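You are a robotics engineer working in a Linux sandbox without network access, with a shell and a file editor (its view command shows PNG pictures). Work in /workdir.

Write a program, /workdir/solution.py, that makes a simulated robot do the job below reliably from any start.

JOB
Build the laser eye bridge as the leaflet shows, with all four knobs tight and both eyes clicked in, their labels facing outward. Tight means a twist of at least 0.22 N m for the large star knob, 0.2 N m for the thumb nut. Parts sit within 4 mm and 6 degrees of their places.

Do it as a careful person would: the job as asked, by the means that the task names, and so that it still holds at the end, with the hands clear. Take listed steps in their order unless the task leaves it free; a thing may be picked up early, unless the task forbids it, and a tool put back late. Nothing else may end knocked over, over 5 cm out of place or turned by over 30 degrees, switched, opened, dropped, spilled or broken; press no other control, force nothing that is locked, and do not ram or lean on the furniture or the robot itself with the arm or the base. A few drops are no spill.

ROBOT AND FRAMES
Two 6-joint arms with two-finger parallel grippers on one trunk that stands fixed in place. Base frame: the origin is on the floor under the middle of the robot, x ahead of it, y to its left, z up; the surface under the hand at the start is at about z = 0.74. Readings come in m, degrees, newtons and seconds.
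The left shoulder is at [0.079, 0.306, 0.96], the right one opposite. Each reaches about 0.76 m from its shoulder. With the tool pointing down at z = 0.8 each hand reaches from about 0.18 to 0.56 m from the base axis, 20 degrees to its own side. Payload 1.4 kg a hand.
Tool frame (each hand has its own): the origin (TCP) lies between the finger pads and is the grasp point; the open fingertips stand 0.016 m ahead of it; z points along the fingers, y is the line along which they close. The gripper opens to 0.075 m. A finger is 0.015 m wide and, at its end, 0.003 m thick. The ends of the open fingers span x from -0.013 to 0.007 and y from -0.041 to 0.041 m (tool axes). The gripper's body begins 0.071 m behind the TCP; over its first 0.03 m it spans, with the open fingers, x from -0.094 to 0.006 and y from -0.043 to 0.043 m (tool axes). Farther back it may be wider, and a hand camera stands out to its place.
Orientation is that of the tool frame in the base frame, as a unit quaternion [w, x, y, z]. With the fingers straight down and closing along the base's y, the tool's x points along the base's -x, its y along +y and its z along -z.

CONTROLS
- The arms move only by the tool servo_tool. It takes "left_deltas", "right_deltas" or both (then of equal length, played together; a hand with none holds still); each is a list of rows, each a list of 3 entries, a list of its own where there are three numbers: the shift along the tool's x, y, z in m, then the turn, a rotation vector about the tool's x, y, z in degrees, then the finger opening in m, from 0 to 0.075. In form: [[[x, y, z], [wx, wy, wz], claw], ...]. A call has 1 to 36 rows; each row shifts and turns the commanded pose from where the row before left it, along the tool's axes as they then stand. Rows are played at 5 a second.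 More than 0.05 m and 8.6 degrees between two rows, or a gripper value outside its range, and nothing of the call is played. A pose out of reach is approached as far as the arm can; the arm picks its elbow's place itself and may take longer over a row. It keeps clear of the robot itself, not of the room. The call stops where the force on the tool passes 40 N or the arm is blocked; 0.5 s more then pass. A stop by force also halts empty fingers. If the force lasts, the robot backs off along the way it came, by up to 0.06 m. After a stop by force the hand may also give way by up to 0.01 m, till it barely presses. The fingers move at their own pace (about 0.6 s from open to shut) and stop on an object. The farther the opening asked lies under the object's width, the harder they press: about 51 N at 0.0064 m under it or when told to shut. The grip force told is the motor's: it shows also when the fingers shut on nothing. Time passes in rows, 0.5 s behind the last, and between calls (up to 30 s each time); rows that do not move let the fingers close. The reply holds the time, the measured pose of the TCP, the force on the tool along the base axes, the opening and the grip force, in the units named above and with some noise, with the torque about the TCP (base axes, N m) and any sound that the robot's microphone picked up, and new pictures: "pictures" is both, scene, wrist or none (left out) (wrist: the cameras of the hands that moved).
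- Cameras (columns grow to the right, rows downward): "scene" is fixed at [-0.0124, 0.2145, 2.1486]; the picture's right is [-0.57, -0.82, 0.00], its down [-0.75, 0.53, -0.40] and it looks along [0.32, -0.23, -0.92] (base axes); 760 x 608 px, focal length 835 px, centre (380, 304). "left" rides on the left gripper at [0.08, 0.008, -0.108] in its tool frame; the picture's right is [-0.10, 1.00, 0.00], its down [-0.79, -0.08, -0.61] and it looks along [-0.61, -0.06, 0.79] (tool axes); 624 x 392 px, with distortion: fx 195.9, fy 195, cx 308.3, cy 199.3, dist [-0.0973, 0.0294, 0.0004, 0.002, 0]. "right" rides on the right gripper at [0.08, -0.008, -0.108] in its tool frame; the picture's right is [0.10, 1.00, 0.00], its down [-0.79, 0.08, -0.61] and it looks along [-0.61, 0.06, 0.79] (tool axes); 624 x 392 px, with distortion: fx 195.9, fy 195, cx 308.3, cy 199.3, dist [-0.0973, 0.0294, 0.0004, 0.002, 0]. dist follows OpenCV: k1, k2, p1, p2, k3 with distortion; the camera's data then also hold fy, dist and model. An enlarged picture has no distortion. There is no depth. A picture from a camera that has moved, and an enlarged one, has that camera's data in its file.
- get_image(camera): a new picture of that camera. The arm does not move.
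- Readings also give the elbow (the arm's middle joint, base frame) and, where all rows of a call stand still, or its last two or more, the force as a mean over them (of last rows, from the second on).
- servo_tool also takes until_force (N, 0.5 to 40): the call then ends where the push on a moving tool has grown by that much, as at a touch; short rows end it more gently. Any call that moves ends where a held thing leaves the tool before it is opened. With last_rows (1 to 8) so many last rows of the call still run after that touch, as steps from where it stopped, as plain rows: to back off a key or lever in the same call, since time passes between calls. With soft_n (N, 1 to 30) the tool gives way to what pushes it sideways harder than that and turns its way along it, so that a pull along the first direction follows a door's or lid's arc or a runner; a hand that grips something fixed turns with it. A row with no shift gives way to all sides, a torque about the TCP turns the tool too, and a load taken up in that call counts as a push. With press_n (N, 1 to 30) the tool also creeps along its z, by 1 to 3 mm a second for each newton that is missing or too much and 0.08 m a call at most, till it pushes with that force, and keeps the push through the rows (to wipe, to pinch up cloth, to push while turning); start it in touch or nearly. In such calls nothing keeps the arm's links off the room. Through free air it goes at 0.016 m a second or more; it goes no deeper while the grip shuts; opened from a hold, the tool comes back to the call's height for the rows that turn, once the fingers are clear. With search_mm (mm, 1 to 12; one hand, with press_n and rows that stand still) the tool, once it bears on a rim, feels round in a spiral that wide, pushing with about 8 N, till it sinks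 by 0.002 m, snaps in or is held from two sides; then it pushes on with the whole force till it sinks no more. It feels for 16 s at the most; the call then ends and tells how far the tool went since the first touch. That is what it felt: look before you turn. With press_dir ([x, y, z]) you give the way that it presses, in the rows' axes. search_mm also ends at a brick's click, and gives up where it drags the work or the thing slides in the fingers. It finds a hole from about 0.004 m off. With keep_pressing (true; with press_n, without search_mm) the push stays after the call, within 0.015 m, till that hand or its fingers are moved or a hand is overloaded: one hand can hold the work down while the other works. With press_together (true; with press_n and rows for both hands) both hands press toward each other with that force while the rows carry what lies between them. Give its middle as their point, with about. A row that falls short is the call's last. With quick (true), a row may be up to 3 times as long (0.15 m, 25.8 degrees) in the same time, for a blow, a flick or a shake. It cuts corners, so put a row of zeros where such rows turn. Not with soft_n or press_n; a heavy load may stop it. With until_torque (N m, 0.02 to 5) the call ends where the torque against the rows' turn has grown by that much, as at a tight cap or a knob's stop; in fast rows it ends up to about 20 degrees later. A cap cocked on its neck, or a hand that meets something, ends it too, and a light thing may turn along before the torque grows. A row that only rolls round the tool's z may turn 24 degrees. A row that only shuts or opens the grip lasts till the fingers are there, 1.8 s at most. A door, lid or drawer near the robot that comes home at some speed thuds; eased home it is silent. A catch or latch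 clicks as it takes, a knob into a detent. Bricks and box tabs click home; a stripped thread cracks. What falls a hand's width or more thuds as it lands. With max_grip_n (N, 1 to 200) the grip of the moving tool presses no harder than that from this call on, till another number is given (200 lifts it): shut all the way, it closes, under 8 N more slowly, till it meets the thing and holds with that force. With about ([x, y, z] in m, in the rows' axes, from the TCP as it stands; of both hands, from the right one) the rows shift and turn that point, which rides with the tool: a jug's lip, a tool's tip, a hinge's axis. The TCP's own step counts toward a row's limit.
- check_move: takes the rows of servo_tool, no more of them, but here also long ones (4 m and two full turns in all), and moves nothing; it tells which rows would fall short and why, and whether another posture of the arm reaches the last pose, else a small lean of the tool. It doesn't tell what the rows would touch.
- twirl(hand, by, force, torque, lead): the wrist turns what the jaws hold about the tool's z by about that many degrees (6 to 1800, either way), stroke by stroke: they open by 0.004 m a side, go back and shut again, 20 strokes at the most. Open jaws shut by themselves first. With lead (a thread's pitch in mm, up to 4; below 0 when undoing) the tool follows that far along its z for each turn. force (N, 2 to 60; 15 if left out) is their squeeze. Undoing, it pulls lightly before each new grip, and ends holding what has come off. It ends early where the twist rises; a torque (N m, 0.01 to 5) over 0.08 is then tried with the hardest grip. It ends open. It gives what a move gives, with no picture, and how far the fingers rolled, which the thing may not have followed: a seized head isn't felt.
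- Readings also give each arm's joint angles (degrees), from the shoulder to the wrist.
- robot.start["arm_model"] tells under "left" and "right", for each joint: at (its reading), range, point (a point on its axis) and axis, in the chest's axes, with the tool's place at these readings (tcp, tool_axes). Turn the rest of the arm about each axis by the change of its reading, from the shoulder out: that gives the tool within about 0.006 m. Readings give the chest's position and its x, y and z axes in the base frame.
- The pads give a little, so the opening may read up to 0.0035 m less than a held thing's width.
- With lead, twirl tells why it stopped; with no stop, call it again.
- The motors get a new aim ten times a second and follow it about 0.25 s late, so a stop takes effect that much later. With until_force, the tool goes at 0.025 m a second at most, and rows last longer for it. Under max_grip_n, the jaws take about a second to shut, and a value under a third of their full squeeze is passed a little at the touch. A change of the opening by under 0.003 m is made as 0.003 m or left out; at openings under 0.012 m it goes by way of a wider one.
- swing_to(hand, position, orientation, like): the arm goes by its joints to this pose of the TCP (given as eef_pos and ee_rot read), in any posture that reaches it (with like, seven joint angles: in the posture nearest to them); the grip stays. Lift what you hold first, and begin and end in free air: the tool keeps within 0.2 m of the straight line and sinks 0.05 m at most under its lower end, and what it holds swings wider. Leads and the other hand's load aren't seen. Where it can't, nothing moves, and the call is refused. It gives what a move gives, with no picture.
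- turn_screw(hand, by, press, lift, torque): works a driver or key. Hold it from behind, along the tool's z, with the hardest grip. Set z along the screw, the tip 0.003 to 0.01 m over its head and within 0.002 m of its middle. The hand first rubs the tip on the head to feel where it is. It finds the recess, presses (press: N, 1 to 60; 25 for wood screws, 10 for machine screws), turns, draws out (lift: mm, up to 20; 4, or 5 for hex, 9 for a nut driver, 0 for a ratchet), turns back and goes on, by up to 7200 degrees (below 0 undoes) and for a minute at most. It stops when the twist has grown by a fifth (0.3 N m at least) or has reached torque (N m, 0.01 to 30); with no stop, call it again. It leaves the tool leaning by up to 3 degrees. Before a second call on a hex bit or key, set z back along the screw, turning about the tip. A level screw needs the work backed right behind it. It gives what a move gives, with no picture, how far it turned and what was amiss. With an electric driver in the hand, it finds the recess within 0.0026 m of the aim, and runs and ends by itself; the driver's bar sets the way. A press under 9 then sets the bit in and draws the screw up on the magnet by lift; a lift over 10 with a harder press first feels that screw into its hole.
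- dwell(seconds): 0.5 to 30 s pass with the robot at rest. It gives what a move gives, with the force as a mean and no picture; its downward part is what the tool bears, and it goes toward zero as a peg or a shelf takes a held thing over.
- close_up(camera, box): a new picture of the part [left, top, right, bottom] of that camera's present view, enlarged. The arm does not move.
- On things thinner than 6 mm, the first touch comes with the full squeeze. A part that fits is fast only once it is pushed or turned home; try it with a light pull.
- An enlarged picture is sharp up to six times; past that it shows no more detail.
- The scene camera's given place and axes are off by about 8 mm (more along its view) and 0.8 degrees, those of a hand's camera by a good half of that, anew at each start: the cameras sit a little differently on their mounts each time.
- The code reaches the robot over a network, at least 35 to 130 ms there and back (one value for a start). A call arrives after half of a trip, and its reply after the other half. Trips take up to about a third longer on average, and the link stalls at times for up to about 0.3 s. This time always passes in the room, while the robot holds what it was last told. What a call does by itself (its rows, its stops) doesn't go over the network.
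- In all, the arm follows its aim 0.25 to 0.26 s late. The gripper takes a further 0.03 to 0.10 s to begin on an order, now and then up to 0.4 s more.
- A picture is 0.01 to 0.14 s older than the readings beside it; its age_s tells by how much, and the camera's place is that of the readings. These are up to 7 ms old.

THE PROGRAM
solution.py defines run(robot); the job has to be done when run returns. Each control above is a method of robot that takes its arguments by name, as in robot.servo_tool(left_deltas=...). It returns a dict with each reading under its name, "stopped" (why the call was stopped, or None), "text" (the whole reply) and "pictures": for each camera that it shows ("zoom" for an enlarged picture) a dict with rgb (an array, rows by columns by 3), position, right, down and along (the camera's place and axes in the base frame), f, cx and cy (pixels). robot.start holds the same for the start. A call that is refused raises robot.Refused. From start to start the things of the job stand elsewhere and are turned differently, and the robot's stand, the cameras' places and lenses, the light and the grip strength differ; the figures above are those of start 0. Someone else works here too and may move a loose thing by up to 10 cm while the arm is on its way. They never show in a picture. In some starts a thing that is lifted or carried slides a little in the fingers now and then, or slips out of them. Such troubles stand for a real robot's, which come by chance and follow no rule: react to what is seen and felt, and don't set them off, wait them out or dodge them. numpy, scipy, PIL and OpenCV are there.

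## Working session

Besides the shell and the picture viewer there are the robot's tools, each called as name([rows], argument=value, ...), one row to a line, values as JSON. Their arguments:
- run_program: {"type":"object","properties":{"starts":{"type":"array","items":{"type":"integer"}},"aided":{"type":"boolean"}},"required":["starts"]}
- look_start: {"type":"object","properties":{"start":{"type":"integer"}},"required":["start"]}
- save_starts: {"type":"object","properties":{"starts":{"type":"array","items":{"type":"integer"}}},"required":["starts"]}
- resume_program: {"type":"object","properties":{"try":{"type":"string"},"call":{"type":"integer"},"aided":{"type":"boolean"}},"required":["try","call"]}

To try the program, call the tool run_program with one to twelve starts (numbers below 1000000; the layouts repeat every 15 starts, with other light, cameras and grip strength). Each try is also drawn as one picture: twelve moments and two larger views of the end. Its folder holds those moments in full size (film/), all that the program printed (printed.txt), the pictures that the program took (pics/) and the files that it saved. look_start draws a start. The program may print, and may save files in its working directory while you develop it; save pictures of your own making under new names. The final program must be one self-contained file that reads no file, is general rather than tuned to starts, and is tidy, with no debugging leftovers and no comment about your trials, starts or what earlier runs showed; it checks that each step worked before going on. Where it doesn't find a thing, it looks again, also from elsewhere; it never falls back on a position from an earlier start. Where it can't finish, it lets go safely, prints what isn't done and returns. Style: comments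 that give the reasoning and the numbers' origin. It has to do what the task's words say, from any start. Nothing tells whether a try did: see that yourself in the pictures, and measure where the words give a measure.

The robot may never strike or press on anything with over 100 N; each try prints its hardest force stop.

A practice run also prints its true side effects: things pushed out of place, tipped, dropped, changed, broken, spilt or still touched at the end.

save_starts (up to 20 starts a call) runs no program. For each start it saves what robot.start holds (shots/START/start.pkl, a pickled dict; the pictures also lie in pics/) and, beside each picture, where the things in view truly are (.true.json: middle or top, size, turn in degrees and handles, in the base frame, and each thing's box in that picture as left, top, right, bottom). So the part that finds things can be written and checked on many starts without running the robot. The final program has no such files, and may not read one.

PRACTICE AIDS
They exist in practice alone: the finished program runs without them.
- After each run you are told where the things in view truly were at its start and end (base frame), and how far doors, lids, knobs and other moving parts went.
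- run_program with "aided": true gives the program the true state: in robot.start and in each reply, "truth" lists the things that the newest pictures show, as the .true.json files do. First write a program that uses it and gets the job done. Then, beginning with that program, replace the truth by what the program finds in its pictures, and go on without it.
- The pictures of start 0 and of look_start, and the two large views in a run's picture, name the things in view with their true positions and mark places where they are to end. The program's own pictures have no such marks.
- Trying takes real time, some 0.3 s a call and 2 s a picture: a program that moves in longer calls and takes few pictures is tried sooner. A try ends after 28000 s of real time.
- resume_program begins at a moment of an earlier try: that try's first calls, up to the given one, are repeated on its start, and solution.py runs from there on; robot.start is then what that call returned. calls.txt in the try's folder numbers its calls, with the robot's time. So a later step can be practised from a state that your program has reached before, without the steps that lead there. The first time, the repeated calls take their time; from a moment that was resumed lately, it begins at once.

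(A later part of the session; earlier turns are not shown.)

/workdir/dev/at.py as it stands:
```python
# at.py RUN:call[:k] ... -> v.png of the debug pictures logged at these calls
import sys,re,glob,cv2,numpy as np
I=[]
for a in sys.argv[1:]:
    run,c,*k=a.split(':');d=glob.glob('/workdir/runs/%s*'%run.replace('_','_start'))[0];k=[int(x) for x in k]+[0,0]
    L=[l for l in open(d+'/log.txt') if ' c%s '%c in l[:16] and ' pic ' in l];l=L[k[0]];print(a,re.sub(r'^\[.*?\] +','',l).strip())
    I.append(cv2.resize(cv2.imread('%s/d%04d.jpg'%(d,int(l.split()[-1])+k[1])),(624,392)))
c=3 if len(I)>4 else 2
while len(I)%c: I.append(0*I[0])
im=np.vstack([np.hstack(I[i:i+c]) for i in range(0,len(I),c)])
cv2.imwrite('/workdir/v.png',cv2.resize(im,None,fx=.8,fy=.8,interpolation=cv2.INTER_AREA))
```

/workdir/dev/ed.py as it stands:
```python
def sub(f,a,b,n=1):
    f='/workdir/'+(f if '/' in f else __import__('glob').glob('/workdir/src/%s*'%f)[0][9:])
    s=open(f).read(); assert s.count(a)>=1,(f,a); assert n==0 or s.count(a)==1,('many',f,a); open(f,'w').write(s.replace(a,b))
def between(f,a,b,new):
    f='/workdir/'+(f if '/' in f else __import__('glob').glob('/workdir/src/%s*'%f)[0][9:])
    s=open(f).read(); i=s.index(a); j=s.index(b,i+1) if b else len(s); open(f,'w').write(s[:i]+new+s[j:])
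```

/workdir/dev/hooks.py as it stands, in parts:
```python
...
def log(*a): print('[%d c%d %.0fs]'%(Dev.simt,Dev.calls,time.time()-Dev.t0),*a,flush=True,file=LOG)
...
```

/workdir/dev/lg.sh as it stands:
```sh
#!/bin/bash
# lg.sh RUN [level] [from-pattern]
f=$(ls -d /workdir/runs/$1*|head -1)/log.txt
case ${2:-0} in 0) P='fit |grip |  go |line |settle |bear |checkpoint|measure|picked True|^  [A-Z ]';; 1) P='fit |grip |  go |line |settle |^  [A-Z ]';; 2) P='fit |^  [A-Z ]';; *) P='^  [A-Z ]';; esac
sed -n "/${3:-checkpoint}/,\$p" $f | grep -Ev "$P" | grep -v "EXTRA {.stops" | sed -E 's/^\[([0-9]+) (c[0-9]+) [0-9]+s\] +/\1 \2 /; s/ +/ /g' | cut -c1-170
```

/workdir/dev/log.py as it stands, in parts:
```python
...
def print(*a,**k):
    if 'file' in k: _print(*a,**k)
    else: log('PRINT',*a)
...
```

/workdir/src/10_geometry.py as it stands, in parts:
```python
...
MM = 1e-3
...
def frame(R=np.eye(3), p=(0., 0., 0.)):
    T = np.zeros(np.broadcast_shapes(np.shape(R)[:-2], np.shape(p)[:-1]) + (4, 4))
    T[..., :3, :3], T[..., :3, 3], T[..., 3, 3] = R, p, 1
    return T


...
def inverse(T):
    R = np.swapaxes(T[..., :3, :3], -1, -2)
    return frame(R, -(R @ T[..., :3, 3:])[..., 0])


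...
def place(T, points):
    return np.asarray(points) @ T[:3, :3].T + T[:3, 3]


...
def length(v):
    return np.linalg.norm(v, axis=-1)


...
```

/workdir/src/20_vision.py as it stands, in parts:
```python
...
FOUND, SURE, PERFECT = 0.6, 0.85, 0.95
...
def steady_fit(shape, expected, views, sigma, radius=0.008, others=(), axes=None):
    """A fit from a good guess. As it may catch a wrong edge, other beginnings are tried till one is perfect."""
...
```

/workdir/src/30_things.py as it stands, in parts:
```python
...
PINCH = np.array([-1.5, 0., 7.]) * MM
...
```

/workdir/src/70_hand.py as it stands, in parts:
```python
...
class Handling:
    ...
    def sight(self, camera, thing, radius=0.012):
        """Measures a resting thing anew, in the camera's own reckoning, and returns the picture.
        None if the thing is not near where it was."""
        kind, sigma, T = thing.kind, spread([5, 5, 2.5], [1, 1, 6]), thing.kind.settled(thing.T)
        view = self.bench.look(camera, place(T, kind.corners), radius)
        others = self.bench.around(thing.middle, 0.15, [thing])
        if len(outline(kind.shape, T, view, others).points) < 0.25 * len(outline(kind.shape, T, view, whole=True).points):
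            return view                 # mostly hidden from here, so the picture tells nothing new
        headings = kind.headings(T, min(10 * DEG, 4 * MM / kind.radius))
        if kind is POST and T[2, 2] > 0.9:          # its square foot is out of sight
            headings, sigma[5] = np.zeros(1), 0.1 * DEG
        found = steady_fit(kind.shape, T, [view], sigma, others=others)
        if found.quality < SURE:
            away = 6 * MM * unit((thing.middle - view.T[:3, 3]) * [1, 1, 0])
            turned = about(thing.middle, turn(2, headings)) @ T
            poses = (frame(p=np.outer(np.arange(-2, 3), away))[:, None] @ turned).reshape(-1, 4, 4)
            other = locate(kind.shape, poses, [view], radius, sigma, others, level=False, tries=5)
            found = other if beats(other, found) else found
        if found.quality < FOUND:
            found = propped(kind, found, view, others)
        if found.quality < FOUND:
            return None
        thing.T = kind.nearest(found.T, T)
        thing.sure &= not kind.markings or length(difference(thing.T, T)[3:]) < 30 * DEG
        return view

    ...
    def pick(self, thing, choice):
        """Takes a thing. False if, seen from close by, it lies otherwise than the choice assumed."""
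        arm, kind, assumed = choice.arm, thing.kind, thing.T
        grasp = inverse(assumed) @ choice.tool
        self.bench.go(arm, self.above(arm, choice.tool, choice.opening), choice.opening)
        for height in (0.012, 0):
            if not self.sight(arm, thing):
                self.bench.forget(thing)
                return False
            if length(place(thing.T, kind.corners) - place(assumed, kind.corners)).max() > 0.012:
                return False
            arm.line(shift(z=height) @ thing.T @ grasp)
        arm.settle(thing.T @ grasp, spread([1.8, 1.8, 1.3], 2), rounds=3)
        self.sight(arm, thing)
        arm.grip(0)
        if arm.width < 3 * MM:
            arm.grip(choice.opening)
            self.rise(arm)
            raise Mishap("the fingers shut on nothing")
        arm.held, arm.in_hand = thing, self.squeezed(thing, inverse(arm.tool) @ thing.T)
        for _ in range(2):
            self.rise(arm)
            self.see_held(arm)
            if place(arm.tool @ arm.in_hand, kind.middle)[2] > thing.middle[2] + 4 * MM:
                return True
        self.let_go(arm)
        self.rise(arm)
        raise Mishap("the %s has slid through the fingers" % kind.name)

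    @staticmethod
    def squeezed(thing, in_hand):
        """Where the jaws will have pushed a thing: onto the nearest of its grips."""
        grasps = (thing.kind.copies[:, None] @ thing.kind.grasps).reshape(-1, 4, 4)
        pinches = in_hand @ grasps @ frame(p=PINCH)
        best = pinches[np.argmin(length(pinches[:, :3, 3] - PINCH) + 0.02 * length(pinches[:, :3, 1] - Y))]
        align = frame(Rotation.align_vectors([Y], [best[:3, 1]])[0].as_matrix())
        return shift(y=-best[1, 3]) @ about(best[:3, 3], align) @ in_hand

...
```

```bash
cd /workdir && dev/seg.sh 039_start56 2 1265 1365 150 | head -80; cat dev/seg.sh; python dev/at.py 039_56:1275 039_56:1277 039_56:1300 039_63:1237 039_63:1240 039_63:1245
```

```text
 c1265 gauge thumb nut 1.3 [-0.52 -0.61 1.07 | 0.55 -0.36 -18.91]
 c1266 line err [-2.09 -0.79 0.59 | 0.11 0.11 -0.34] F [-0.7, -0.3, -2.6] sag [-0.11 0.15 -0.29 -0.1 -0.07 -0.17]
 c1266 === checkpoint 1266 laser eye
 c1267 scan scene
 c1269 grip 75.0 -> 75.1 0.1 moved [-2.25 -1.04 -1.78 | -0.47 0.29 -0.31]
 c1269 go right [ 40. 29. 106. 32. 31. 39.] err [-0.08 0.61 -0.16 0.23 -0.03 -0.2 ] 5s
 c1270 votes laser eye [ 0. -2. -1. -1.] 0.05/0.40 -0.01/0.15 -0.01/0.15 -0.05/0.40 pic 601
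 c1270 === checkpoint 1270 laser eye
 c1271 scan scene
 c1271 PICK laser eye [407.87 -82.25 749.26] left cost 7.5 tilt 50 open 58 pinch [-0. 4.5 43. ]
 c1272 go right [-52. 5. 97. 69. -1. -7.] err [ 0.08 -0.46 0.02 -0.01 0.09 0.47] 10s
 c1273 grip 58.0 -> 57.8 0.1 moved [0.07 0.02 -0.18 | -0.03 0.00 -0.02]
 c1274 go left [-57. 40. 109. -11. -30. -33.] err [ 0.3 0.35 -0.66 -0.71 -0.04 0.65] 17s
 c1275 SIGHT laser eye False [0.00 0.00 0.00 | 0.00 0.00 0.00] pic 0
 c1275 picked False moved [0.00 0.00 0.00 | 0.00 0.00 0.00] in hand pinch
 c1275 === checkpoint 1275 laser eye
 c1278 scan scene
 c1279 go left [52. 5. 97. 69. 1. 7.] err [-0.47 -0.64 0.96 -0.06 -0.6 0.45] 16s
 c1283 scan scene
 c1285 grip 75.0 -> 74.8 0.0 moved [0.11 -0.09 -1.02 | 0.04 -0.04 0.01]
 c1285 go left [-62. 52. 75. 35. -16. 77.] err [ 0.51 0.28 -1.15 -0.18 0.33 0.44] 19s
 c1287 scan left +laser eye [409. -82. 750.] up[ 0. 1. -0.]
 c1288 go left [-63. 46. 81. 30. -25. 4.] err [ 0.48 0.59 0.11 -0.69 0.58 0.55] 5s
 c1289 votes laser eye [-1. -1. 0. -2.] -0.00/0.15 0.00/0.40 -0.00/0.40 -0.00/0.15 pic 607
 c1289 === checkpoint 1289 laser eye
 c1290 scan scene
 c1290 PICK laser eye [407.9 -83.45 750.13] left cost 7.5 tilt 50 open 58 pinch [ 0. 4.5 43. ]
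 c1291 grip 58.0 -> 57.8 0.0 moved [0.16 0.54 -0.15 | 0.13 -0.13 0.13]
 c1292 go left [-57. 40. 108. -10. -30. -33.] err [ 0.32 0.47 -0.33 0.18 0.01 0.06] 9s
 c1293 SIGHT laser eye False [0.00 0.00 0.00 | 0.00 0.00 0.00] pic 0
 c1293 picked False moved [0.00 0.00 0.00 | 0.00 0.00 0.00] in hand pinch
 c1293 === checkpoint 1293 laser eye
 c1296 scan scene
 c1297 go left [52. 5. 97. 69. 1. 7.] err [-0.27 -0.8 1.06 0.25 -0.3 -0.2 ] 16s
 c1301 scan scene
 c1303 grip 75.0 -> 74.8 0.0 moved [0.12 -0.11 0.13 | -0.00 -0.07 0.01]
 c1303 go left [-55. 59. 55. 52. 1. 64.] err [ 0.24 0.57 -1.14 0.53 0.02 -0.27] 20s
 c1305 scan left +laser eye [409. -82. 750.] up[ 0. -1. -0.]
 c1306 go left [-64. 51. 67. 37. -15. -3.] err [ 0.19 0.73 -0.1 -0.42 -0.16 -0.13] 6s
 c1307 votes laser eye [-2. 0. -1. -1.] -0.00/0.40 0.00/0.15 0.00/0.40 0.00/0.15 pic 615
 c1307 === checkpoint 1307 laser eye
 c1308 scan scene
 c1308 PICK laser eye [407.81 -83.59 750.31] left cost 7.5 tilt 50 open 58 pinch [-0. 4.5 43. ]
 c1309 grip 58.0 -> 57.8 0.0 moved [0.56 -0.04 -0.19 | -0.05 -0.07 0.05]
 c1310 go left [-57. 40. 108. -10. -30. -33.] err [ 0.18 0.19 -0.05 -0.29 -0.1 0.15] 9s
 c1311 SIGHT laser eye False [0.00 0.00 0.00 | 0.00 0.00 0.00] pic 0
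 c1311 picked False moved [0.00 0.00 0.00 | 0.00 0.00 0.00] in hand pinch
 c1311 === checkpoint 1311 laser eye
 c1314 scan scene
 c1315 go left [52. 5. 97. 69. 1. 7.] err [-0.5 -0.93 1.18 -0.28 0.13 -0.44] 17s
 c1319 scan scene
 c1321 grip 75.0 -> 74.8 0.1 moved [-0.11 0.04 -0.10 | 0.03 0.01 -0.01]
 c1321 go left [-65. 54. 73. 31. -32. 54.] err [ 0.31 -0.44 -0.32 -0.57 0.14 -0.05] 18s
 c1323 scan left +laser eye [409. -82. 750.] up[-0. 1. 0.]
 c1324 go left [-70. 54. 77. 29. -42. 26.] err [ 0.41 0.17 -0.17 -0.6 0.33 0.2 ] 5s
 c1325 votes laser eye [-1. -1. 0. -2.] 0.00/0.15 0.01/0.40 -0.01/0.40 0.00/0.15 pic 623
 c1325 === checkpoint 1325 laser eye
 c1326 scan scene
 c1326 PICK laser eye [406.37 -83.83 749.97] left cost 7.5 tilt 51 open 58 pinch [-0. 4.5 43. ]
 c1327 grip 58.0 -> 57.8 0.1 moved [0.14 0.37 -1.43 | -0.11 -0.18 0.05]
 c1328 go left [-57. 40. 109. -12. -31. -33.] err [ 0.03 -0. -0.55 0.27 -0.33 0.26] 10s
 c1329 SIGHT laser eye False [0.00 0.00 0.00 | 0.00 0.00 0.00] pic 0
 c1329 picked False moved [0.00 0.00 0.00 | 0.00 0.00 0.00] in hand pinch
 c1329 === checkpoint 1329 laser eye
 c1332 scan scene
 c1333 go left [52. 5. 97. 69. 1. 7.] err [-0.31 -0.9 0.98 -0.13 -0.17 -0.28] 16s
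 c1337 scan scene
 c1338 go right [ 29. 22. 116. 15. -0. 36.] err [-0.15 0.53 -0.37 0.06 0.17 -0.11] 14s
 c1340 scan right +laser eye [408. -84. 749.] up[0. 1. 0.]
 c1341 go right [ 32. 26. 119. 29. 6. 76.] err [-0.08 0.63 -0.14 -0.19 -0.02 0.11] 4s
 c1342 votes laser eye [ 0. -2. -1. -1.] 0.10/0.40 0.01/0.15 0.01/0.15 -0.10/0.40 pic 631
 c1342 === checkpoint 1342 laser eye
 c1343 scan scene
 c1343 PICK laser eye [408.82 -83.13 748.01] left cost 7.5 tilt 51 open 58 pinch [-0. 4.5 43. ]
 c1344 go right [-52. 5. 97. 69. -1. -7.] err [-0.08 -0.18 -0.12 0.27 -0.01 0.17] 8s
 c1345 go left [-57. 41. 109. -11. -30. -33.] err [ 0.1 0.39 -0.69 0.21 -0.2 0.2 ] 14s
 c1346 SIGHT laser eye False [0.00 0.00 0.00 | 0.00 0.00 0.00] pic 0
 c1346 picked False moved [0.00 0.00 0.00 | 0.00 0.00 0.00] in hand pinch
 c1346 === checkpoint 1346 laser eye
 c1349 scan scene
#!/bin/bash
# seg.sh RUN_startS level from to
/workdir/dev/lg.sh $1 $2 | awk -v a=$3 -v b=$4 '{c=substr($2,2)+0; if(c>=a&&c<=b){$1="";print}}' | sed -E 's/ seat-nominal.*//' | cut -c1-${5:-150}
039_56:1275 fit laser eye q 0.59 n 134 [1.97 0.76 1.22 | -0.29 -0.36 0.01] pic 602Traceback (most recent call last):
  File "/workdir/dev/at.py", line 6, in <module>
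    L=[l for l in open(d+'/log.txt') if ' c%s '%c in l[:16] and ' pic ' in l];l=L[k[0]];print(a,re.sub(r'^\[.*?\] +','',l).strip())
                                                                                ~^^^^^^
IndexError: list index out of range
```

```bash
cd /workdir && dev/seg.sh 039_start63 1 1225 1262 170 | head -40; python dev/at.py 039_56:1275 039_56:1293 039_56:1311; cat src/20_vision.py | sed -n 150,343p
```

```text
 c1225 scan scene
 c1229 votes laser eye [-1. 1. 0. 0.] -0.02/0.40 1.37/0.15 0.02/0.40 1.37/0.15 pic 504
 c1229 === checkpoint 1229 laser eye
 c1230 scan scene
 c1230 PICK laser eye [ 619.02 -464.08 750.95] right cost 13.3 tilt 50 open 75 pinch [ 0. 4.5 25. ]
 c1240 PRINT Step not done, as the laser eye cannot be made out in the hand; trying again.
 c1241 === checkpoint 1241 laser eye held
 c1241 PUT laser eye (350.0 -180.0 740.0 | -140.0 0.0 0.0)
 c1244 PRINT Step not done, as the laser eye cannot be made out in the hand; trying again.
 c1245 === checkpoint 1245 laser eye held
 c1245 PUT laser eye (350.0 -180.0 740.0 | -140.0 0.0 0.0)
 c1248 PRINT Step not done, as the laser eye cannot be made out in the hand; trying again.
 c1249 === checkpoint 1249 laser eye held
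 c1249 PUT laser eye (350.0 -180.0 740.0 | -140.0 0.0 0.0)
 c1252 PRINT Step not done, as the laser eye cannot be made out in the hand; trying again.
 c1253 === checkpoint 1253 laser eye held
 c1253 PUT laser eye (350.0 -180.0 740.0 | -140.0 0.0 0.0)
 c1256 PRINT Step not done, as the laser eye cannot be made out in the hand; trying again.
 c1257 === checkpoint 1257 laser eye held
 c1257 PUT laser eye (350.0 -180.0 740.0 | -140.0 0.0 0.0)
 c1260 PRINT Step not done, as the laser eye cannot be made out in the hand; trying again.
 c1261 === checkpoint 1261 laser eye held
 c1261 PUT laser eye (350.0 -180.0 740.0 | -140.0 0.0 0.0)
039_56:1275 fit laser eye q 0.59 n 134 [1.97 0.76 1.22 | -0.29 -0.36 0.01] pic 602
039_56:1293 fit laser eye q 0.55 n 127 [0.64 0.24 1.15 | -0.33 -0.05 -0.75] pic 608
039_56:1311 fit laser eye q 0.58 n 136 [0.47 0.57 1.36 | -0.28 -0.21 -0.30] pic 616
        sides = unit(np.cross(W[1:] - V[:-1], V[1:] - W[:-1]))
        n = V.shape[1]
        up = unit(np.cross(V[0, n // 4] - V[0, 0], V[0, n // 2] - V[0, 0])) * np.ones((n, 1))
        faces = [-up, *sides, up]

        def add(a, b, n1, n2):
            self.edges(a, b, n1, n2, crease * ((n1 * n2).sum(1) < 0.6), **look)

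        for k in range(len(V)):
            if k not in skip:
                add(V[k], W[k], faces[k], faces[k + 1])
            if k and length(V[k, 0] - V[k - 1, 0]) > 1.5:
                add(V[k - 1], V[k], np.roll(faces[k], 1, 0), faces[k])
        return self.solid(V[:, ::max(1, n // 12)].reshape(-1, 3)) if solid else self

    def block(self, width, y0, y1, z0, z1, x=0., **look):
        return self.loft([rectangle(width, y1 - y0, z, x, (y0 + y1) / 2) for z in (z0, z1)], **look)

    def mark(self, ring, normal=UP, **look):
        """A closed line on a flat face."""
        normal, ahead = np.array(normal, float), np.roll(ring, -1, 0)
        return self.edges(ring, ahead, normal, normal, inward=np.cross(normal, ahead - ring), **look)

    def add(self, other, T):
        R, table = T[:3, :3], other.table.copy()
        table[:, :15] = (table[:, :15].reshape(-1, 5, 3) @ R.T).reshape(-1, 15)
        table[:, :6] += np.tile(T[:3, 3], 2)
        self.table = np.vstack([self.table, table])
        self.planes += [H @ inverse(T) for H in other.planes]
        self.hulls += [place(T, corners) for corners in other.hulls]
        return self

    def hides(self, points, eye, slack=0.25 * MM):
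        """Which lines of sight go deeper than `slack` through one of the pieces."""
        hidden = np.zeros(len(points), bool)
        for H in self.planes:
            a, b = points @ H[:, :3].T + H[:, 3] + slack, H[:, :3] @ eye + H[:, 3] + slack
            near = np.flatnonzero(~((a > 0) & (b > 0)).any(1))
            if len(near):
                a = a[near]
                t = a / (a - b + 1e-15)
                hidden[near] |= np.where(a > 0, t, 0).max(1) < np.where(b > 0, t, 1).min(1)
        return hidden


Outline = namedtuple("Outline", "points pixels normals tint weight")
Fit = namedtuple("Fit", "T quality support covariance")


def outline(shape, T, view, others=(), step=4., whole=False):
    """Points every `step` pixels along the edges that the view should show. Normals point inward.
    With `whole`, those outside the picture or under its mask count too."""
    E = shape.table
    eye = place(inverse(T), view.T[:3, 3])
    sight = eye - (E[:, 0:3] + E[:, 3:6]) / 2
    front1, front2 = (E[:, 6:9] * sight).sum(1) > 0, (E[:, 9:12] * sight).sum(1) > 0
    rim = (front1 != front2) | (front1 & (E[:, 6:9] == E[:, 9:12]).all(1))
    keep = rim | (front1 & front2 & (E[:, 18] > 0))
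    E, rim = E[keep], rim[keep]
    ends, depth = view.project(place(T, E[:, :6].reshape(-1, 2, 3)))
    count = np.where((depth > 0.01).all(1), np.minimum(length(ends[:, 0] - ends[:, 1]) / step, 250), 0)
    first = np.r_[0, np.cumsum(count)]
    t = np.arange(0.5, first[-1])
    k = np.searchsorted(first, t, "right") - 1
    points = E[k, :3] + (E[k, 3:6] - E[k, :3]) * ((t - first[k]) / count[k])[:, None]
    ok = view.shows(place(T, points)) | whole
    ok[ok] = ~shape.hides(points[ok], eye)
    for other, pose in others:
        back = inverse(pose)
        ok[ok] = ~other.hides(place(back @ T, points[ok]), place(back, view.T[:3, 3]), -0.3 * MM)
    points, E, rim = points[ok], E[k[ok]], rim[k[ok]]
    pixels, ahead, inside = view.project(place(T, [points, points + 1e-4 * unit(E[:, 3:6] - E[:, :3]),
                                                   points + 1e-4 * E[:, 12:15]]))[0]
    normals = unit(ahead - pixels)[:, ::-1] * [-1, 1]
    normals *= np.where((normals * (inside - pixels)).sum(1) < 0, -1, 1)[:, None]
    return Outline(points, pixels, normals, E[:, 15:18] * rim[:, None], E[:, 19] * np.where(rim, 1, E[:, 18]))


def nearest_edges(view, line, reach):
    """For each point of an outline: the way along its normal to the likeliest edge, and its clarity."""
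    s = np.arange(-np.ceil(reach) - 2, np.ceil(reach) + 2.01, 0.5)
    across, along = line.normals[:, None, None], line.normals[:, None, None, ::-1] * [1, -1]
    profile = view.sample(line.pixels[:, None, None] + s[:, None, None] * across
                          + np.linspace(-3, 3, 5)[:, None] * along).mean(2)
    slope = (profile[:, 4:] + profile[:, 3:-1] - profile[:, 1:-3] - profile[:, :-4]) / 2
    change = slope @ COLOUR_AXES
    # Glare can make a black thing brighter than the table, but not as green.
    rise = length(change) * (((slope * line.tint[:, None]).sum(2) >= 0) | (change[..., 1] > 2.5))
    s, middle = s[3:-3], rise[:, 1:-1]
    peak = (middle >= rise[:, :-2]) & (middle > rise[:, 2:])
    j = np.argmax(peak * np.sqrt(middle) * np.exp(-0.5 * (s / (0.8 * reach)) ** 2), 1)
    i = np.arange(len(j))
    a, b, c = rise[i, j], rise[i, j + 1], rise[i, j + 2]
    offset = s[j] + 0.25 * np.clip((a - c) / np.minimum(a - 2 * b + c, -1e-6), -1, 1)
    return offset, np.clip((b - 5 - view.noise) / 20, 0, 1) * peak[i, j]


def fit(shape, expected, views, sigma, reach=(6, 4, 3, 2, 1.5), others=(), axes=None, start=None):
    """Moves a shape till its edges lie on the pictures' edges.

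    It may stray from `expected` by about `sigma`, counted in `axes` (a frame in the world; if left
    out, level axes at its origin). Quality is the share of the outline that was found within a pixel;
    the few points that alone fix some direction, like the ends of a bar, count more.
    """
    axes = frame(p=expected[:3, 3]) if axes is None else axes
    inner = inverse(axes) @ expected
    x = np.zeros(6) if start is None else vector_of(inverse(axes) @ start @ inverse(inner))
    prior = np.diag(sigma ** -2.)
    for span in reach:
        poses = axes @ pose_of(x + 1e-5 * np.vstack([np.zeros(6), np.eye(6)])) @ inner
        rows = []
        for view in views:
            line = outline(shape, poses[0], view, others)
            if len(line.points) > 2:
                moved = view.project(line.points @ np.swapaxes(poses[1:, :3, :3], 1, 2) + poses[1:, None, :3, 3])[0]
                slopes = ((moved - line.pixels) * line.normals).sum(2).T / 1e-5
                rows.append(np.c_[(slopes, *nearest_edges(view, line, span), line.weight)])
        if not rows:
            return Fit(poses[0], 0., 0, np.diag(sigma ** 2))
        rows = np.vstack(rows)
        J, (offset, clarity, weight), step = rows[:, :6], rows[:, 6:].T, np.zeros(6)
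        weight = weight * min(1, 100 / weight.sum())        # neighbours err alike, so more points add nothing
        for scale in span / np.arange(1, 5):
            w = clarity * weight / (1 + ((offset - J @ step) / max(scale, 0.35)) ** 2) ** 2 / max(1, span / 2) ** 2
            H = J.T @ (J * w[:, None]) + prior
            step = np.linalg.solve(H, J.T @ (w * offset) - prior @ x)
        x = x + step
    found = (np.abs(offset - J @ step) < 1) & (clarity > 0)
    leverage = weight * (J @ np.linalg.inv(J.T @ (J * weight[:, None]) + prior) * J).sum(1)
    quality = found @ (weight / weight.sum() + leverage / leverage.sum()) / 2 / shape.contrast
    return Fit(axes @ pose_of(x) @ inner, quality, int(found.sum()), np.linalg.inv(H))


def seek(shape, poses, view, radius, others=(), level=True, step=2):
    """Slides the outline of each pose over the picture by up to `radius` metres; the best come first.

    With `level` the thing keeps its height, otherwise its distance from the camera.
    """
    middle = np.vstack(shape.hulls or [shape.table[:, :3]]).mean(0)
    r = int(min(view.pixels(place(poses[0], middle), radius), 260) / step) + 1
    grain = np.moveaxis(cv2.copyMakeBorder(view.grain(step), r, r + 1, r, r + 1, cv2.BORDER_CONSTANT), 2, 0).copy()
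    found = []
    for T in poses:
        line = outline(shape, T, view, others, 2. * step)
        if len(line.points) < 8:
            continue
        some = slice(None, None, 1 + len(line.points) // 150)
        nx, ny = line.normals[some].T
        wanted = (np.c_[nx * nx - ny * ny, 2 * nx * ny] * line.weight[some, None]).tolist()
        score = np.zeros((2 * r + 1, 2 * r + 1), np.float32)
        for (u, v), (a, b) in zip(np.round(line.pixels[some] / step).astype(int), wanted):
            window = grain[:, v:v + 2 * r + 1, u:u + 2 * r + 1]
            score += a * window[0] + b * window[1]
        v, u = np.unravel_index(score.argmax(), score.shape)
        point = place(T, line.points.mean(0))
        pixel, depth = view.project(point)
        pixel = pixel + step * np.array([u - r, v - r])
        there = view.at_height(pixel, point[2]) if level else view.T[:3, 3] + view.rays(pixel) * depth
        found.append((score.max() / line.weight[some].sum(), frame(p=there - point) @ T))
    return [T for _, T in sorted(found, key=lambda f: -f[0])]


def locate(shape, poses, views, radius, sigma, others=(), level=True, tries=3):
    """Best fit near any of the poses, which are all at one height."""
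    size = views[0].pixels(poses[0][:3, 3], np.ptp(shape.table[:, :3], axis=0).max())
    step = int(np.clip(size / 70, 1, 3))
    reach = (3 * step, 2 * step + 1, 3, 2, 1.5)
    fits = [fit(shape, shift(z=poses[0][2, 3] - T[2, 3]) @ T, views, sigma, reach, others, start=T)
            for T in seek(shape, poses, views[0], radius, others, level, step)[:tries]]
    return max(fits, key=lambda f: f.quality, default=Fit(poses[0], 0., 0, np.diag(sigma ** 2)))


def beats(other, found):
    """Whether a fit from a wide search is clearly better than one near the expected pose."""
    return other.quality > found.quality + 0.05 and other.support > 0.9 * found.support


def steady_fit(shape, expected, views, sigma, radius=0.008, others=(), axes=None):
    """A fit from a good guess. As it may catch a wrong edge, other beginnings are tried till one is perfect."""
    def beginnings():
        yield None, SHORT_REACH
        for view in views:
            for T in seek(shape, [expected], view, radius, others, level=False):
                yield T, SHORT_REACH
        yield None, LONG_REACH

    best = None
    for start, reach in beginnings():
        found = fit(shape, expected, views, sigma, reach, others, axes, start)
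        if best is None or found.support * found.quality > best.support * best.quality:
            best = found
        if best.quality * shape.contrast > PERFECT:
            break
    return best
```

View /workdir/v.png

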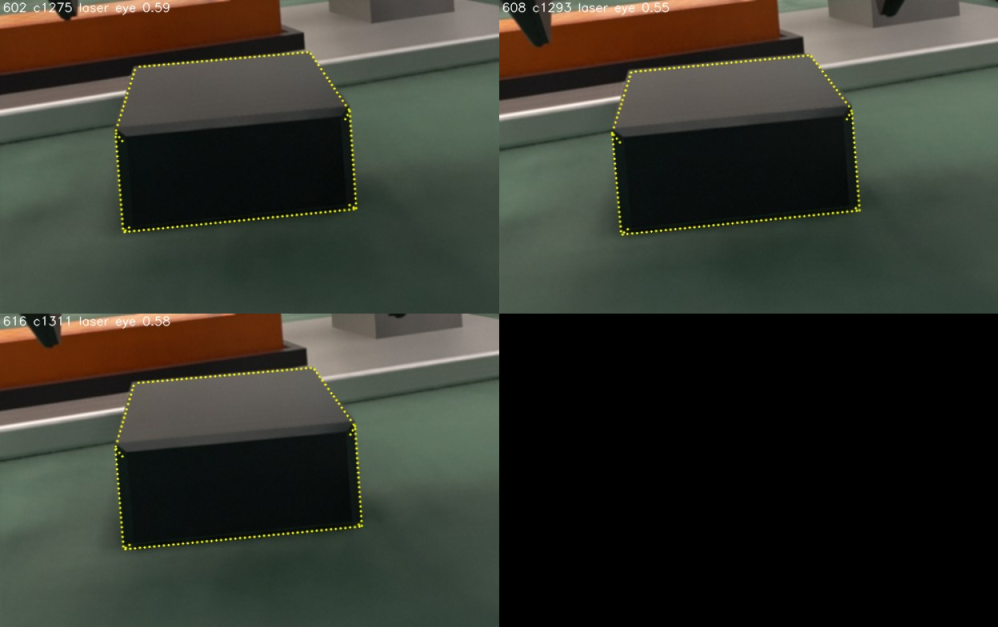

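```bash
cd /workdir && for d in runs/03[6-9]_*; do awk -v d=${d#runs/} '/ fit /{ if($2!=last){first=$0; last=$2} } /SIGHT/{ s=first; sub(/^\[[^]]*\] +/,"",s); t=$0; sub(/.*SIGHT/,"",t); print d, s, "=>", substr(t,1,50)}' $d/log.txt; done | sed -E 's/ +/ /g; s/_start//' | cut -c1-170 | head -90
```

```text
03857 fit reflector strip q 0.01 n 2 [-0.04 0.04 0.00 | -0.00 -0.00 0.01] pic 1 => reflector strip False [0.00 0.00 0.00 | 0.00 0.00
03857 fit post q 0.13 n 24 [1.89 -5.83 0.06 | -0.04 -0.01 0.02] pic 61 => post False [0.00 0.00 0.00 | 0.00 0.00 0.00] pic 
03857 fit laser eye q 0.52 n 74 [1.60 1.02 -1.00 | -0.09 0.68 0.26] pic 578 => laser eye False [0.00 0.00 0.00 | 0.00 0.00 0.00]
03950 fit reflector strip q 1.00 n 217 [5.31 -3.96 1.05 | 0.14 0.18 -0.23] pic 8 => reflector strip True [5.31 -3.96 1.05 | 0.14 0.18
03950 fit hanger q 0.00 n 0 [0.00 0.00 0.00 | 0.00 0.00 0.00] pic 330 => hanger False [0.00 0.00 0.00 | 0.00 0.00 0.00] pi
03955 fit reflector strip q 0.12 n 37 [-3.04 2.17 0.06 | 0.08 0.10 -0.60] pic 3 => reflector strip False [0.00 0.00 0.00 | 0.00 0.00
03956 fit reflector strip q 0.00 n 0 [0.00 0.00 0.00 | 0.00 0.00 0.00] pic 1 => reflector strip False [0.00 0.00 0.00 | 0.00 0.00
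03956 fit laser eye q 0.59 n 134 [1.97 0.76 1.22 | -0.29 -0.36 0.01] pic 602 => laser eye False [0.00 0.00 0.00 | 0.00 0.00 0.00]
03956 fit laser eye q 0.55 n 127 [0.64 0.24 1.15 | -0.33 -0.05 -0.75] pic 608 => laser eye False [0.00 0.00 0.00 | 0.00 0.00 0.00]
03956 fit laser eye q 0.58 n 136 [0.47 0.57 1.36 | -0.28 -0.21 -0.30] pic 616 => laser eye False [0.00 0.00 0.00 | 0.00 0.00 0.00]
03956 fit laser eye q 0.54 n 123 [1.52 0.23 1.06 | -0.06 0.20 -0.90] pic 624 => laser eye False [0.00 0.00 0.00 | 0.00 0.00 0.00]
03956 fit laser eye q 0.57 n 130 [1.68 1.83 0.15 | -0.17 0.16 -0.25] pic 632 => laser eye False [0.00 0.00 0.00 | 0.00 0.00 0.00]
03958 fit laser eye q 0.08 n 15 [2.42 0.49 0.65 | 0.05 -0.09 -0.11] pic 572 => laser eye False [0.00 0.00 0.00 | 0.00 0.00 0.00]
03959 fit post q 0.41 n 80 [-0.26 3.34 0.53 | -0.12 -0.12 0.29] pic 72 => post False [0.00 0.00 0.00 | 0.00 0.00 0.00] pic 
03959 fit hanger q 0.25 n 127 [-5.11 6.46 6.84 | 0.14 -0.17 -1.20] pic 290 => hanger False [0.00 0.00 0.00 | 0.00 0.00 0.00] pi
03961 fit spacer q 0.20 n 35 [3.55 1.70 7.76 | 0.03 -0.07 0.06] pic 111 => spacer False [0.00 0.00 0.00 | 0.00 0.00 0.00] pi
03961 fit spacer q 0.27 n 53 [2.01 2.86 6.40 | -0.19 -0.64 0.03] pic 114 => spacer False [0.00 0.00 0.00 | 0.00 0.00 0.00] pi
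03962 fit star knob q 0.00 n 0 [0.00 0.00 0.00 | 0.00 0.00 0.00] pic 211 => star knob False [0.00 0.00 0.00 | 0.00 0.00 0.00]
03962 fit hanger q 0.88 n 493 [8.86 -2.51 2.65 | 0.14 -0.23 -0.13] pic 309 => hanger True [8.93 -2.52 3.23 | 0.12 -0.42 -0.13] 
03962 fit hanger q 0.88 n 443 [-5.37 2.43 0.57 | 0.13 0.07 0.25] pic 311 => hanger True [-5.45 2.38 -2.08 | -0.01 0.31 0.25] 
```

```bash
cd /workdir && cat runs/03[89]_*/log.txt | grep -E "PRINT" | sed -E 's/.*PRINT //' | sort | uniq -c | sort -rn; python - <<'EOF'
import glob,re,collections,numpy as np
Q=collections.defaultdict(list)
for f in glob.glob('/workdir/runs/03[89]_*/log.txt'):
    best={}
    for l in open(f):
        m=re.search(r' c(\d+) .*fit (.*) q ([\d.]+) n',l)
        if m: k=(m[1],m[2]);best[k]=max(best.get(k,0),float(m[3]))
    for (c,k),q in best.items(): Q[k].append(q)
for k,v in Q.items(): print(k,len(v),np.percentile(v,[1,3,10,25,50]).round(2),'in .45-.6:',sum(.45<=q<.6 for q in v),'.6-.66',sum(.6<=q<.66 for q in v))
EOF
dev/seg.sh 039_start63 3 1234 1244 120 | grep -v "line err" | head -30; python dev/at.py 039_63:1239 039_63:1243 039_63:1244
```

```text
      8 Step not done, as the laser eye cannot be made out in the hand; trying again.
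      6 Step not done, as there is no free way for the right hand; trying again.
      5 Step not done, as the hanger has slid in the fingers; trying again.
      3 Step not done, as the post has slid in the fingers; trying again.
      1 Step not done, as the thumb nut does not go into its seat; trying again.
      1 Step not done, as the star knob has slid in the fingers; trying again.
      1 Step not done, as the right hand was stopped: stopped in row 6 (right hand): the held thing left the tool; the commanded pose is now the measured one; trying again.
      1 Step not done, as the right hand was stopped: stopped in row 5 (right hand): the held thing left the tool; the commanded pose is now the measured one; trying again.
      1 Step not done, as the right hand was stopped on its way: stopped in row 14 (right hand): the held thing left the tool; the commanded pose is now the measured one; trying again.
      1 Step not done, as the reflector strip has slid in the fingers; trying again.
      1 Step not done, as the post does not sit in its place; trying again.
      1 Step not done, as the left hand was stopped: stopped in row 6 (left hand): the held thing left the tool; the commanded pose is now the measured one; trying again.
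      1 Step not done, as the left hand was stopped: it fell short of its aim; trying again.
      1 Step not done, as the left hand was stopped on its way: stopped in row 26 (left hand): the held thing left the tool; the commanded pose is now the measured one; trying again.
      1 Step not done, as the left hand was stopped on its way: stopped in row 24 (left hand): the force on the tool passed its limit at 41 N (the readings are from after the stop); the commanded pose is now the measured one; trying again.
      1 Step not done, as the laser eye has slid in the fingers; trying again.
      1 Step not done, as the laser eye has not clicked in; trying again.
reflector strip 202 [0.32 0.73 0.92 0.98 1.  ] in .45-.6: 0 .6-.66 1
seat 1252 [0.57 0.61 0.66 0.73 0.8 ] in .45-.6: 20 .6-.66 89
post 316 [0.3  0.81 0.95 1.01 1.07] in .45-.6: 2 .6-.66 1
spacer 286 [0.83 0.9  0.93 0.97 0.99] in .45-.6: 0 .6-.66 1
cross bar 159 [0.68 0.69 0.74 0.79 0.85] in .45-.6: 0 .6-.66 1
star knob 383 [0.66 0.73 0.79 0.86 0.93] in .45-.6: 1 .6-.66 2
hanger 408 [0.61 0.73 0.79 0.85 0.89] in .45-.6: 2 .6-.66 3
thumb nut 387 [0.67 0.72 0.78 0.85 0.9 ] in .45-.6: 2 .6-.66 2
laser eye 645 [0.22 0.55 0.71 0.82 0.91] in .45-.6: 15 .6-.66 11
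 c1234 fit laser eye q 0.75 n 228 [-0.30 -0.16 1.52 | -0.54 0.06 -0.13] pic 506
 c1235 settle [0.73 1.42 0.70 | 0.13 -0.05 -0.09] -> [0.73 1.42 0.70 | 0.13 -0.05 -0.09] True 0
 c1236 fit laser eye q 0.72 n 238 [0.01 -0.06 1.63 | -0.37 -0.02 0.12] pic 507
 c1237 grip 0.0 -> 58.2 54.8 moved [0.10 0.32 -0.80 | 0.23 -0.17 -0.17]
 c1239 fit laser eye q 0.20 n 46 [-1.09 -0.46 -0.46 | -0.29 1.52 -0.13] pic 508
 c1240 fit laser eye q 0.28 n 101 [0.33 -1.46 -5.16 | -5.25 1.83 7.47] pic 509
 c1240 fit laser eye q 0.06 n 51 [0.38 0.18 0.85 | 0.32 -0.10 -0.17] pic 511
 c1240 fit laser eye q 0.34 n 116 [3.66 1.89 2.30 | -2.15 -3.50 -0.89] pic 513
 c1240 fit laser eye q 0.32 n 114 [0.16 -0.57 0.48 | -3.51 -1.68 -1.54] pic 515
 c1240 fit laser eye q 0.33 n 119 [0.70 0.31 0.41 | -2.87 -2.41 -0.52] pic 517
 c1240 fit laser eye q 0.20 n 92 [3.57 1.39 -0.44 | -2.29 -1.99 6.12] pic 519
 c1240 fit laser eye q 0.44 n 126 [7.47 7.95 -1.07 | -2.25 -2.33 4.15] pic 521
 c1240 fit laser eye q 0.24 n 92 [-1.28 -1.02 -5.08 | -5.40 1.57 -0.31] pic 523
 c1240 PRINT Step not done, as the laser eye cannot be made out in the hand; trying again.
 c1241 === checkpoint 1241 laser eye held
 c1241 PUT laser eye (350.0 -180.0 740.0 | -140.0 0.0 0.0)
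 c1242 go right [ 1. 49. 93. 65. -31. 45.] err [-0.25 -0.86 2.08 -1.76 0.52 0.05] 9s
 c1243 fit laser eye q 0.22 n 60 [0.63 -0.18 1.17 | -0.46 -0.46 2.21] pic 525
 c1244 fit laser eye q 0.23 n 93 [2.77 1.63 3.64 | 3.23 -3.41 2.09] pic 526
 c1244 fit laser eye q 0.00 n 0 [0.00 0.00 0.00 | -0.00 -0.00 -0.00] pic 528
 c1244 fit laser eye q 0.53 n 145 [-2.49 0.05 0.01 | 1.41 4.55 3.65] pic 530
 c1244 fit laser eye q 0.58 n 144 [-7.58 2.32 -0.55 | 4.28 9.40 3.53] pic 532
 c1244 fit laser eye q 0.38 n 117 [1.68 3.19 0.53 | 2.78 -0.74 3.40] pic 534
 c1244 fit laser eye q 0.36 n 89 [0.48 0.64 -3.14 | -2.83 -0.86 -1.43] pic 536
 c1244 fit laser eye q 0.56 n 149 [0.77 0.65 -1.91 | 1.36 -0.01 3.48] pic 538
 c1244 fit laser eye q 0.24 n 92 [0.50 -0.23 0.94 | -0.48 -0.15 2.07] pic 540
 c1244 PRINT Step not done, as the laser eye cannot be made out in the hand; trying again.
039_63:1239 fit laser eye q 0.20 n 46 [-1.09 -0.46 -0.46 | -0.29 1.52 -0.13] pic 508
039_63:1243 fit laser eye q 0.22 n 60 [0.63 -0.18 1.17 | -0.46 -0.46 2.21] pic 525
039_63:1244 fit laser eye q 0.23 n 93 [2.77 1.63 3.64 | 3.23 -3.41 2.09] pic 526
```

View /workdir/v.png

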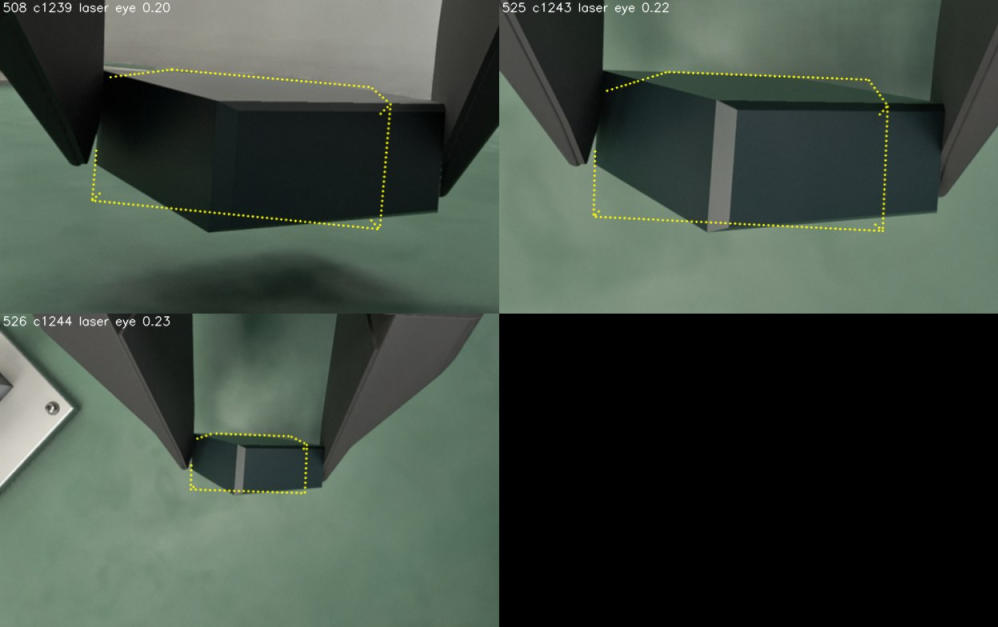

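```bash
cd /workdir && grep -E "no free way|does not go into|does not sit|fell short|not clicked" runs/03[89]_*/log.txt | cut -c1-140; sed -n 1,110p src/30_things.py
```

```text
runs/038_start54/log.txt:[437 c298 382s] PRINT Step not done, as the post does not sit in its place; trying again.
runs/038_start54/log.txt:[575 c406 497s] PRINT Step not done, as there is no free way for the right hand; trying again.
runs/038_start54/log.txt:[581 c408 502s] PRINT Step not done, as there is no free way for the right hand; trying again.
runs/038_start54/log.txt:[586 c410 507s] PRINT Step not done, as there is no free way for the right hand; trying again.
runs/038_start54/log.txt:[592 c412 511s] PRINT Step not done, as there is no free way for the right hand; trying again.
runs/038_start54/log.txt:[597 c414 516s] PRINT Step not done, as there is no free way for the right hand; trying again.
runs/038_start54/log.txt:[603 c416 522s] PRINT Step not done, as there is no free way for the right hand; trying again.
runs/038_start57/log.txt:[2495 c1407 2853s] PRINT Step not done, as the laser eye has not clicked in; trying again.
runs/039_start55/log.txt:[1885 c1112 3222s] PRINT Step not done, as the thumb nut does not go into its seat; trying again.
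runs/039_start59/log.txt:[391 c161 1186s] PRINT Step not done, as the left hand was stopped: it fell short of its aim; trying again.
# ----------------------------------------------------------------------------------------------
# The things, in millimetres, as measured on enlarged pictures. Each has its origin at the middle
# of its foot and stands as in the finished bridge: x along the bar, y away from the eyes, z up.
# ----------------------------------------------------------------------------------------------

SOCKET_X, STUD_X, FRAME_Y, POCKET_Y = 125., 45., -22.5, -22.5
PLATE_TOP, FRAME_TOP, SOCKET_FLOOR, SOCKET_TOP = 8., 12.8, 10., 35.9
POST_FOOT, POST_BODY, POST_TOP = 27.2, 111., 154.
SPACER_TOP, BAR_TOP, BAR_STUD_TOP = 18., 16., 28.5
TAB_BOTTOM, TAB_TOP, POCKET_TOP, POCKET_FLOOR = 54.5, 58., 22.1, 4.

# The middle of a finger's rounded end, in the tool frame. A grasp puts this point on the part.
PINCH = np.array([-1.5, 0., 7.]) * MM


def base_shape():
    shape = Shape().mark(rectangle(319, 93.95, PLATE_TOP - 0.7, 0, -7.65), tint=(1, -0.7, 1), weight=0.5)
    shape.solid(np.vstack([rectangle(319, 93.6, z, 0, -7.53) for z in (0, PLATE_TOP - 0.9)]))
    shape.mark(rectangle(119.7, 15.7, PLATE_TOP, 0, 18.05), tint=DARK)                   # the name plate
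    for x in (-SOCKET_X, SOCKET_X):
        shape.block(32, -16, 16, PLATE_TOP, SOCKET_TOP, x).mark(rectangle(15.15, 15.15, SOCKET_TOP, x), weight=0.5)
    outer = np.array([rectangle(149.8, 33.75, z, 0, FRAME_Y) for z in (PLATE_TOP, FRAME_TOP)])
    inner = np.array([rectangle(141.4, 25.3, PLATE_TOP, 0, FRAME_Y), rectangle(142.6, 27.2, FRAME_TOP, 0, FRAME_Y)])
    shape.loft(outer, crease=0, tint=DARK, solid=False)
    walls = unit(np.cross(UP, np.roll(inner[0], -1, 0) - inner[0]))
    shape.edges(inner[0], np.roll(inner[0], -1, 0), walls, -UP, 0, DARK)
    shape.edges(inner[1], np.roll(inner[1], -1, 0), walls, UP, 0, DARK, 0.4)
    for i in range(4):
        shape.solid(np.vstack([outer[:, [i - 1, i]], inner[:, [i - 1, i]]]).reshape(-1, 3))
    return shape


def leaflet_shape():
    """An A3 board that leans back by 34 degrees."""
    back, high = 297 * np.sin(34 * DEG), 297 * np.cos(34 * DEG)
    face = np.array([[-210, 0, 0], [210, 0, 0], [210, back, high], [-210, back, high]])
    foot = rectangle(420, back, 0, 0, back / 2)
    return Shape().mark(face, unit([0, -high, back]), tint=(1, 1, 1)).solid(np.vstack([face, foot]))


def stud_shape(bottom, top):
    rings = [circle(7.6, bottom), circle(7.6, top - 1.5), circle(5.9, top)]
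    return Shape().loft(rings, 0.3, [0], weight=0.7)


def post_shape():
    """Polished, it mirrors the table, and parts of its outline melt into it."""
    shape = Shape(contrast=0.8).add(stud_shape(POST_BODY, POST_TOP), np.eye(4))
    shape.loft([circle(18.9, POST_FOOT), circle(18.9, POST_BODY - 0.5), circle(17.9, POST_BODY)], crease=0.3)
    return shape.loft([rectangle(side, side, z) for side, z in ((8.3, 0), (12, 1.9), (12, POST_FOOT))], skip=[2])


def bar_shape():
    shape = Shape().block(290, -8.9, 8.9, 0, BAR_TOP, crease=0.4)
    for side in (-1, 1):
        shape.mark(circle(9.5, BAR_TOP, side * SOCKET_X), tint=DARK, weight=0.6)
        shape.add(stud_shape(BAR_TOP, BAR_STUD_TOP), shift(side * STUD_X * MM))
    return shape


def knob_shape(diameter, lobes, tint):
    """A head with six lobes and rounded edges on a bright collar."""
    steps = ((2.9, 14), (0.9, 14.45), (0, 15.45), (0, 24.55), (0.9, 25.55), (2.9, 26))
    shape = Shape().loft([circle(diameter - less, z, lobes=lobes, n=72) for less, z in steps], 0, tint=tint)
    return shape.loft([circle(18.9, 0), circle(18.9, 14)], 0, [1], weight=0.5)


def hanger_shape():
    shape = Shape().block(29.7, -13.35, 13.35, TAB_BOTTOM, TAB_TOP).mark(circle(9.9, TAB_TOP))
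    shape.block(29.7, 9.7, 13.35, 43.2, TAB_BOTTOM, skip=[1])
    shape.block(29.7, -13.35, -9.6, POCKET_TOP, TAB_BOTTOM, skip=[0, 1])
    return shape.block(47.2, -35.6, -9.4, 0, POCKET_TOP).mark(rectangle(43.2, 20.2, POCKET_TOP, 0, POCKET_Y))


def eye_shape():
    rings = [rectangle(39.9 - less, 16.9 - less, z) for less, z in ((2.8, 0), (0, 1.4), (0, 48.6), (2.8, 50))]
    return Shape().loft(rings, 0.3, tint=DARK)


def finger_shape(side):
    """Rows: z, back edge, inner and outer face (from the pad's plane), in the tool frame."""
    rows = ((-51.4, -92, .55, 24), (-37.4, -58, .55, 18.2), (-23.4, -39, .55, 12.3), (-11.4, -28, .55, 7.5),
            (0.6, -20.7, .55, 5.5), (11.6, -11.2, .55, 3.5), (14.6, -5.5, .1, 2))
    rings = [rectangle(5.4 - x, outer - inner, z, (5.4 + x) / 2, side * (inner + outer) / 2)
             for z, x, inner, outer in rows]
    shape = Shape().loft(rings, 0, [0], False, tint=DARK)
    for i in (0, 2, 4):
        shape.solid(np.vstack(rings[i:i + 3]))
    return shape.solid(np.vstack([rectangle(108, 27, z, -48, side * 13.5) for z in (-80, -51)]))


FINGERS = {side: finger_shape(side) for side in (-1, 1)}
PALM = Shape().solid(np.vstack([rectangle(100, 90, z, -42) for z in (-105, -60)]))


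def hand_shape(width):
    shape = Shape().add(PALM, np.eye(4))
    for side, finger in FINGERS.items():
        shape.add(finger, shift(y=side * width / 2))
    return shape


def hand_balls(side):
    """Balls that fill the hand: x, y, z and radius, and how far each moves with the opening.

    Those away from the fingertips are a few millimetres too large, as errors of tilt count more there.
    """
    balls = []
    for z, radius, xs in ((14, 1.5, (4.5, -0.5, -5.5)), (10, 2, (4, -3, -10)), (4, 2.6, (3.5, -6, -15.5)),
                          (-3, 3.2, (3, -9, -20)), (-11, 4.2, (2, -11, -24)), (-20, 6, (1, -15, -31)),
```

```bash
cd /workdir && cat > /tmp/e2.py <<'EOF'
exec(open('/workdir/dev/ed.py').read())
sub('70','''        found = steady_fit(kind.shape, T, [view], sigma, others=others)
        if found.quality < SURE:''','''        near = found = steady_fit(kind.shape, T, [view], sigma, others=others)
        if found.quality < SURE:''')
sub('70','''        if found.quality < FOUND:
            return None
        thing.T = kind.nearest''','''        if found.quality < FOUND:
            # Glare can wipe out half of an outline; the rest is proof enough right where the thing was.
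            if near.quality < FAINT or length(place(near.T, kind.corners) - place(T, kind.corners)).max() > 4 * MM:
                return None
            found = near
        thing.T = kind.nearest''')
sub('70','''self.squeezed(thing, inverse(arm.tool) @ thing.T)''','''self.squeezed(kind, inverse(arm.tool) @ thing.T, arm.width)''')
between('70','''    def squeezed(''','''        align = frame(''','''    def squeezed(kind, in_hand, width):
        """Where the jaws will have pushed a thing: onto the nearest of its grips, unless they stand too wide for that."""
        grasps = (kind.copies[:, None] @ kind.grasps).reshape(-1, 4, 4)
        pinches = in_hand @ grasps @ frame(p=PINCH)
        index = np.argmin(length(pinches[:, :3, 3] - PINCH) + 0.02 * length(pinches[:, :3, 1] - Y))
        if width > kind.widths[index % len(kind.grasps)] + 5 * MM:
            return in_hand
        best = pinches[index]
''')
EOF
python /tmp/e2.py; grep -n "FOUND, SURE" -B3 -A3 src/20_vision.py; grep -n "FOUND - " src/*.py
```

```text
3-# ----------------------------------------------------------------------------------------------
4-
5-# A fit's quality is the share of a thing's outline that the pictures confirm.
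6:FOUND, SURE, PERFECT = 0.6, 0.85, 0.95
7-SHORT_REACH, LONG_REACH = (5, 4, 3, 2, 1.5, 1.5), (14, 9, 6, 4, 3, 2, 1.5)      # pixels, round by round
8-# Brightness, "less green" and "redder than blue". The cameras' grain is almost all in the first.
9-COLOUR_AXES = (unit([[1, 1, 1], [1, -2, 1], [1, 0, -1]]) * [[1], [3], [3]]).T
src/55_survey.py:117:        best, score = None, FOUND - 0.25 * (kinds == [LEAFLET])         # a rough fit will do to keep clear of it
src/75_join.py:31:        if found.quality < FOUND - 0.2:          # bright metal and threads show their edges poorly
src/75_join.py:36:            found = stud if stud.quality > FOUND - 0.15 and stud.support > 20 else found
```

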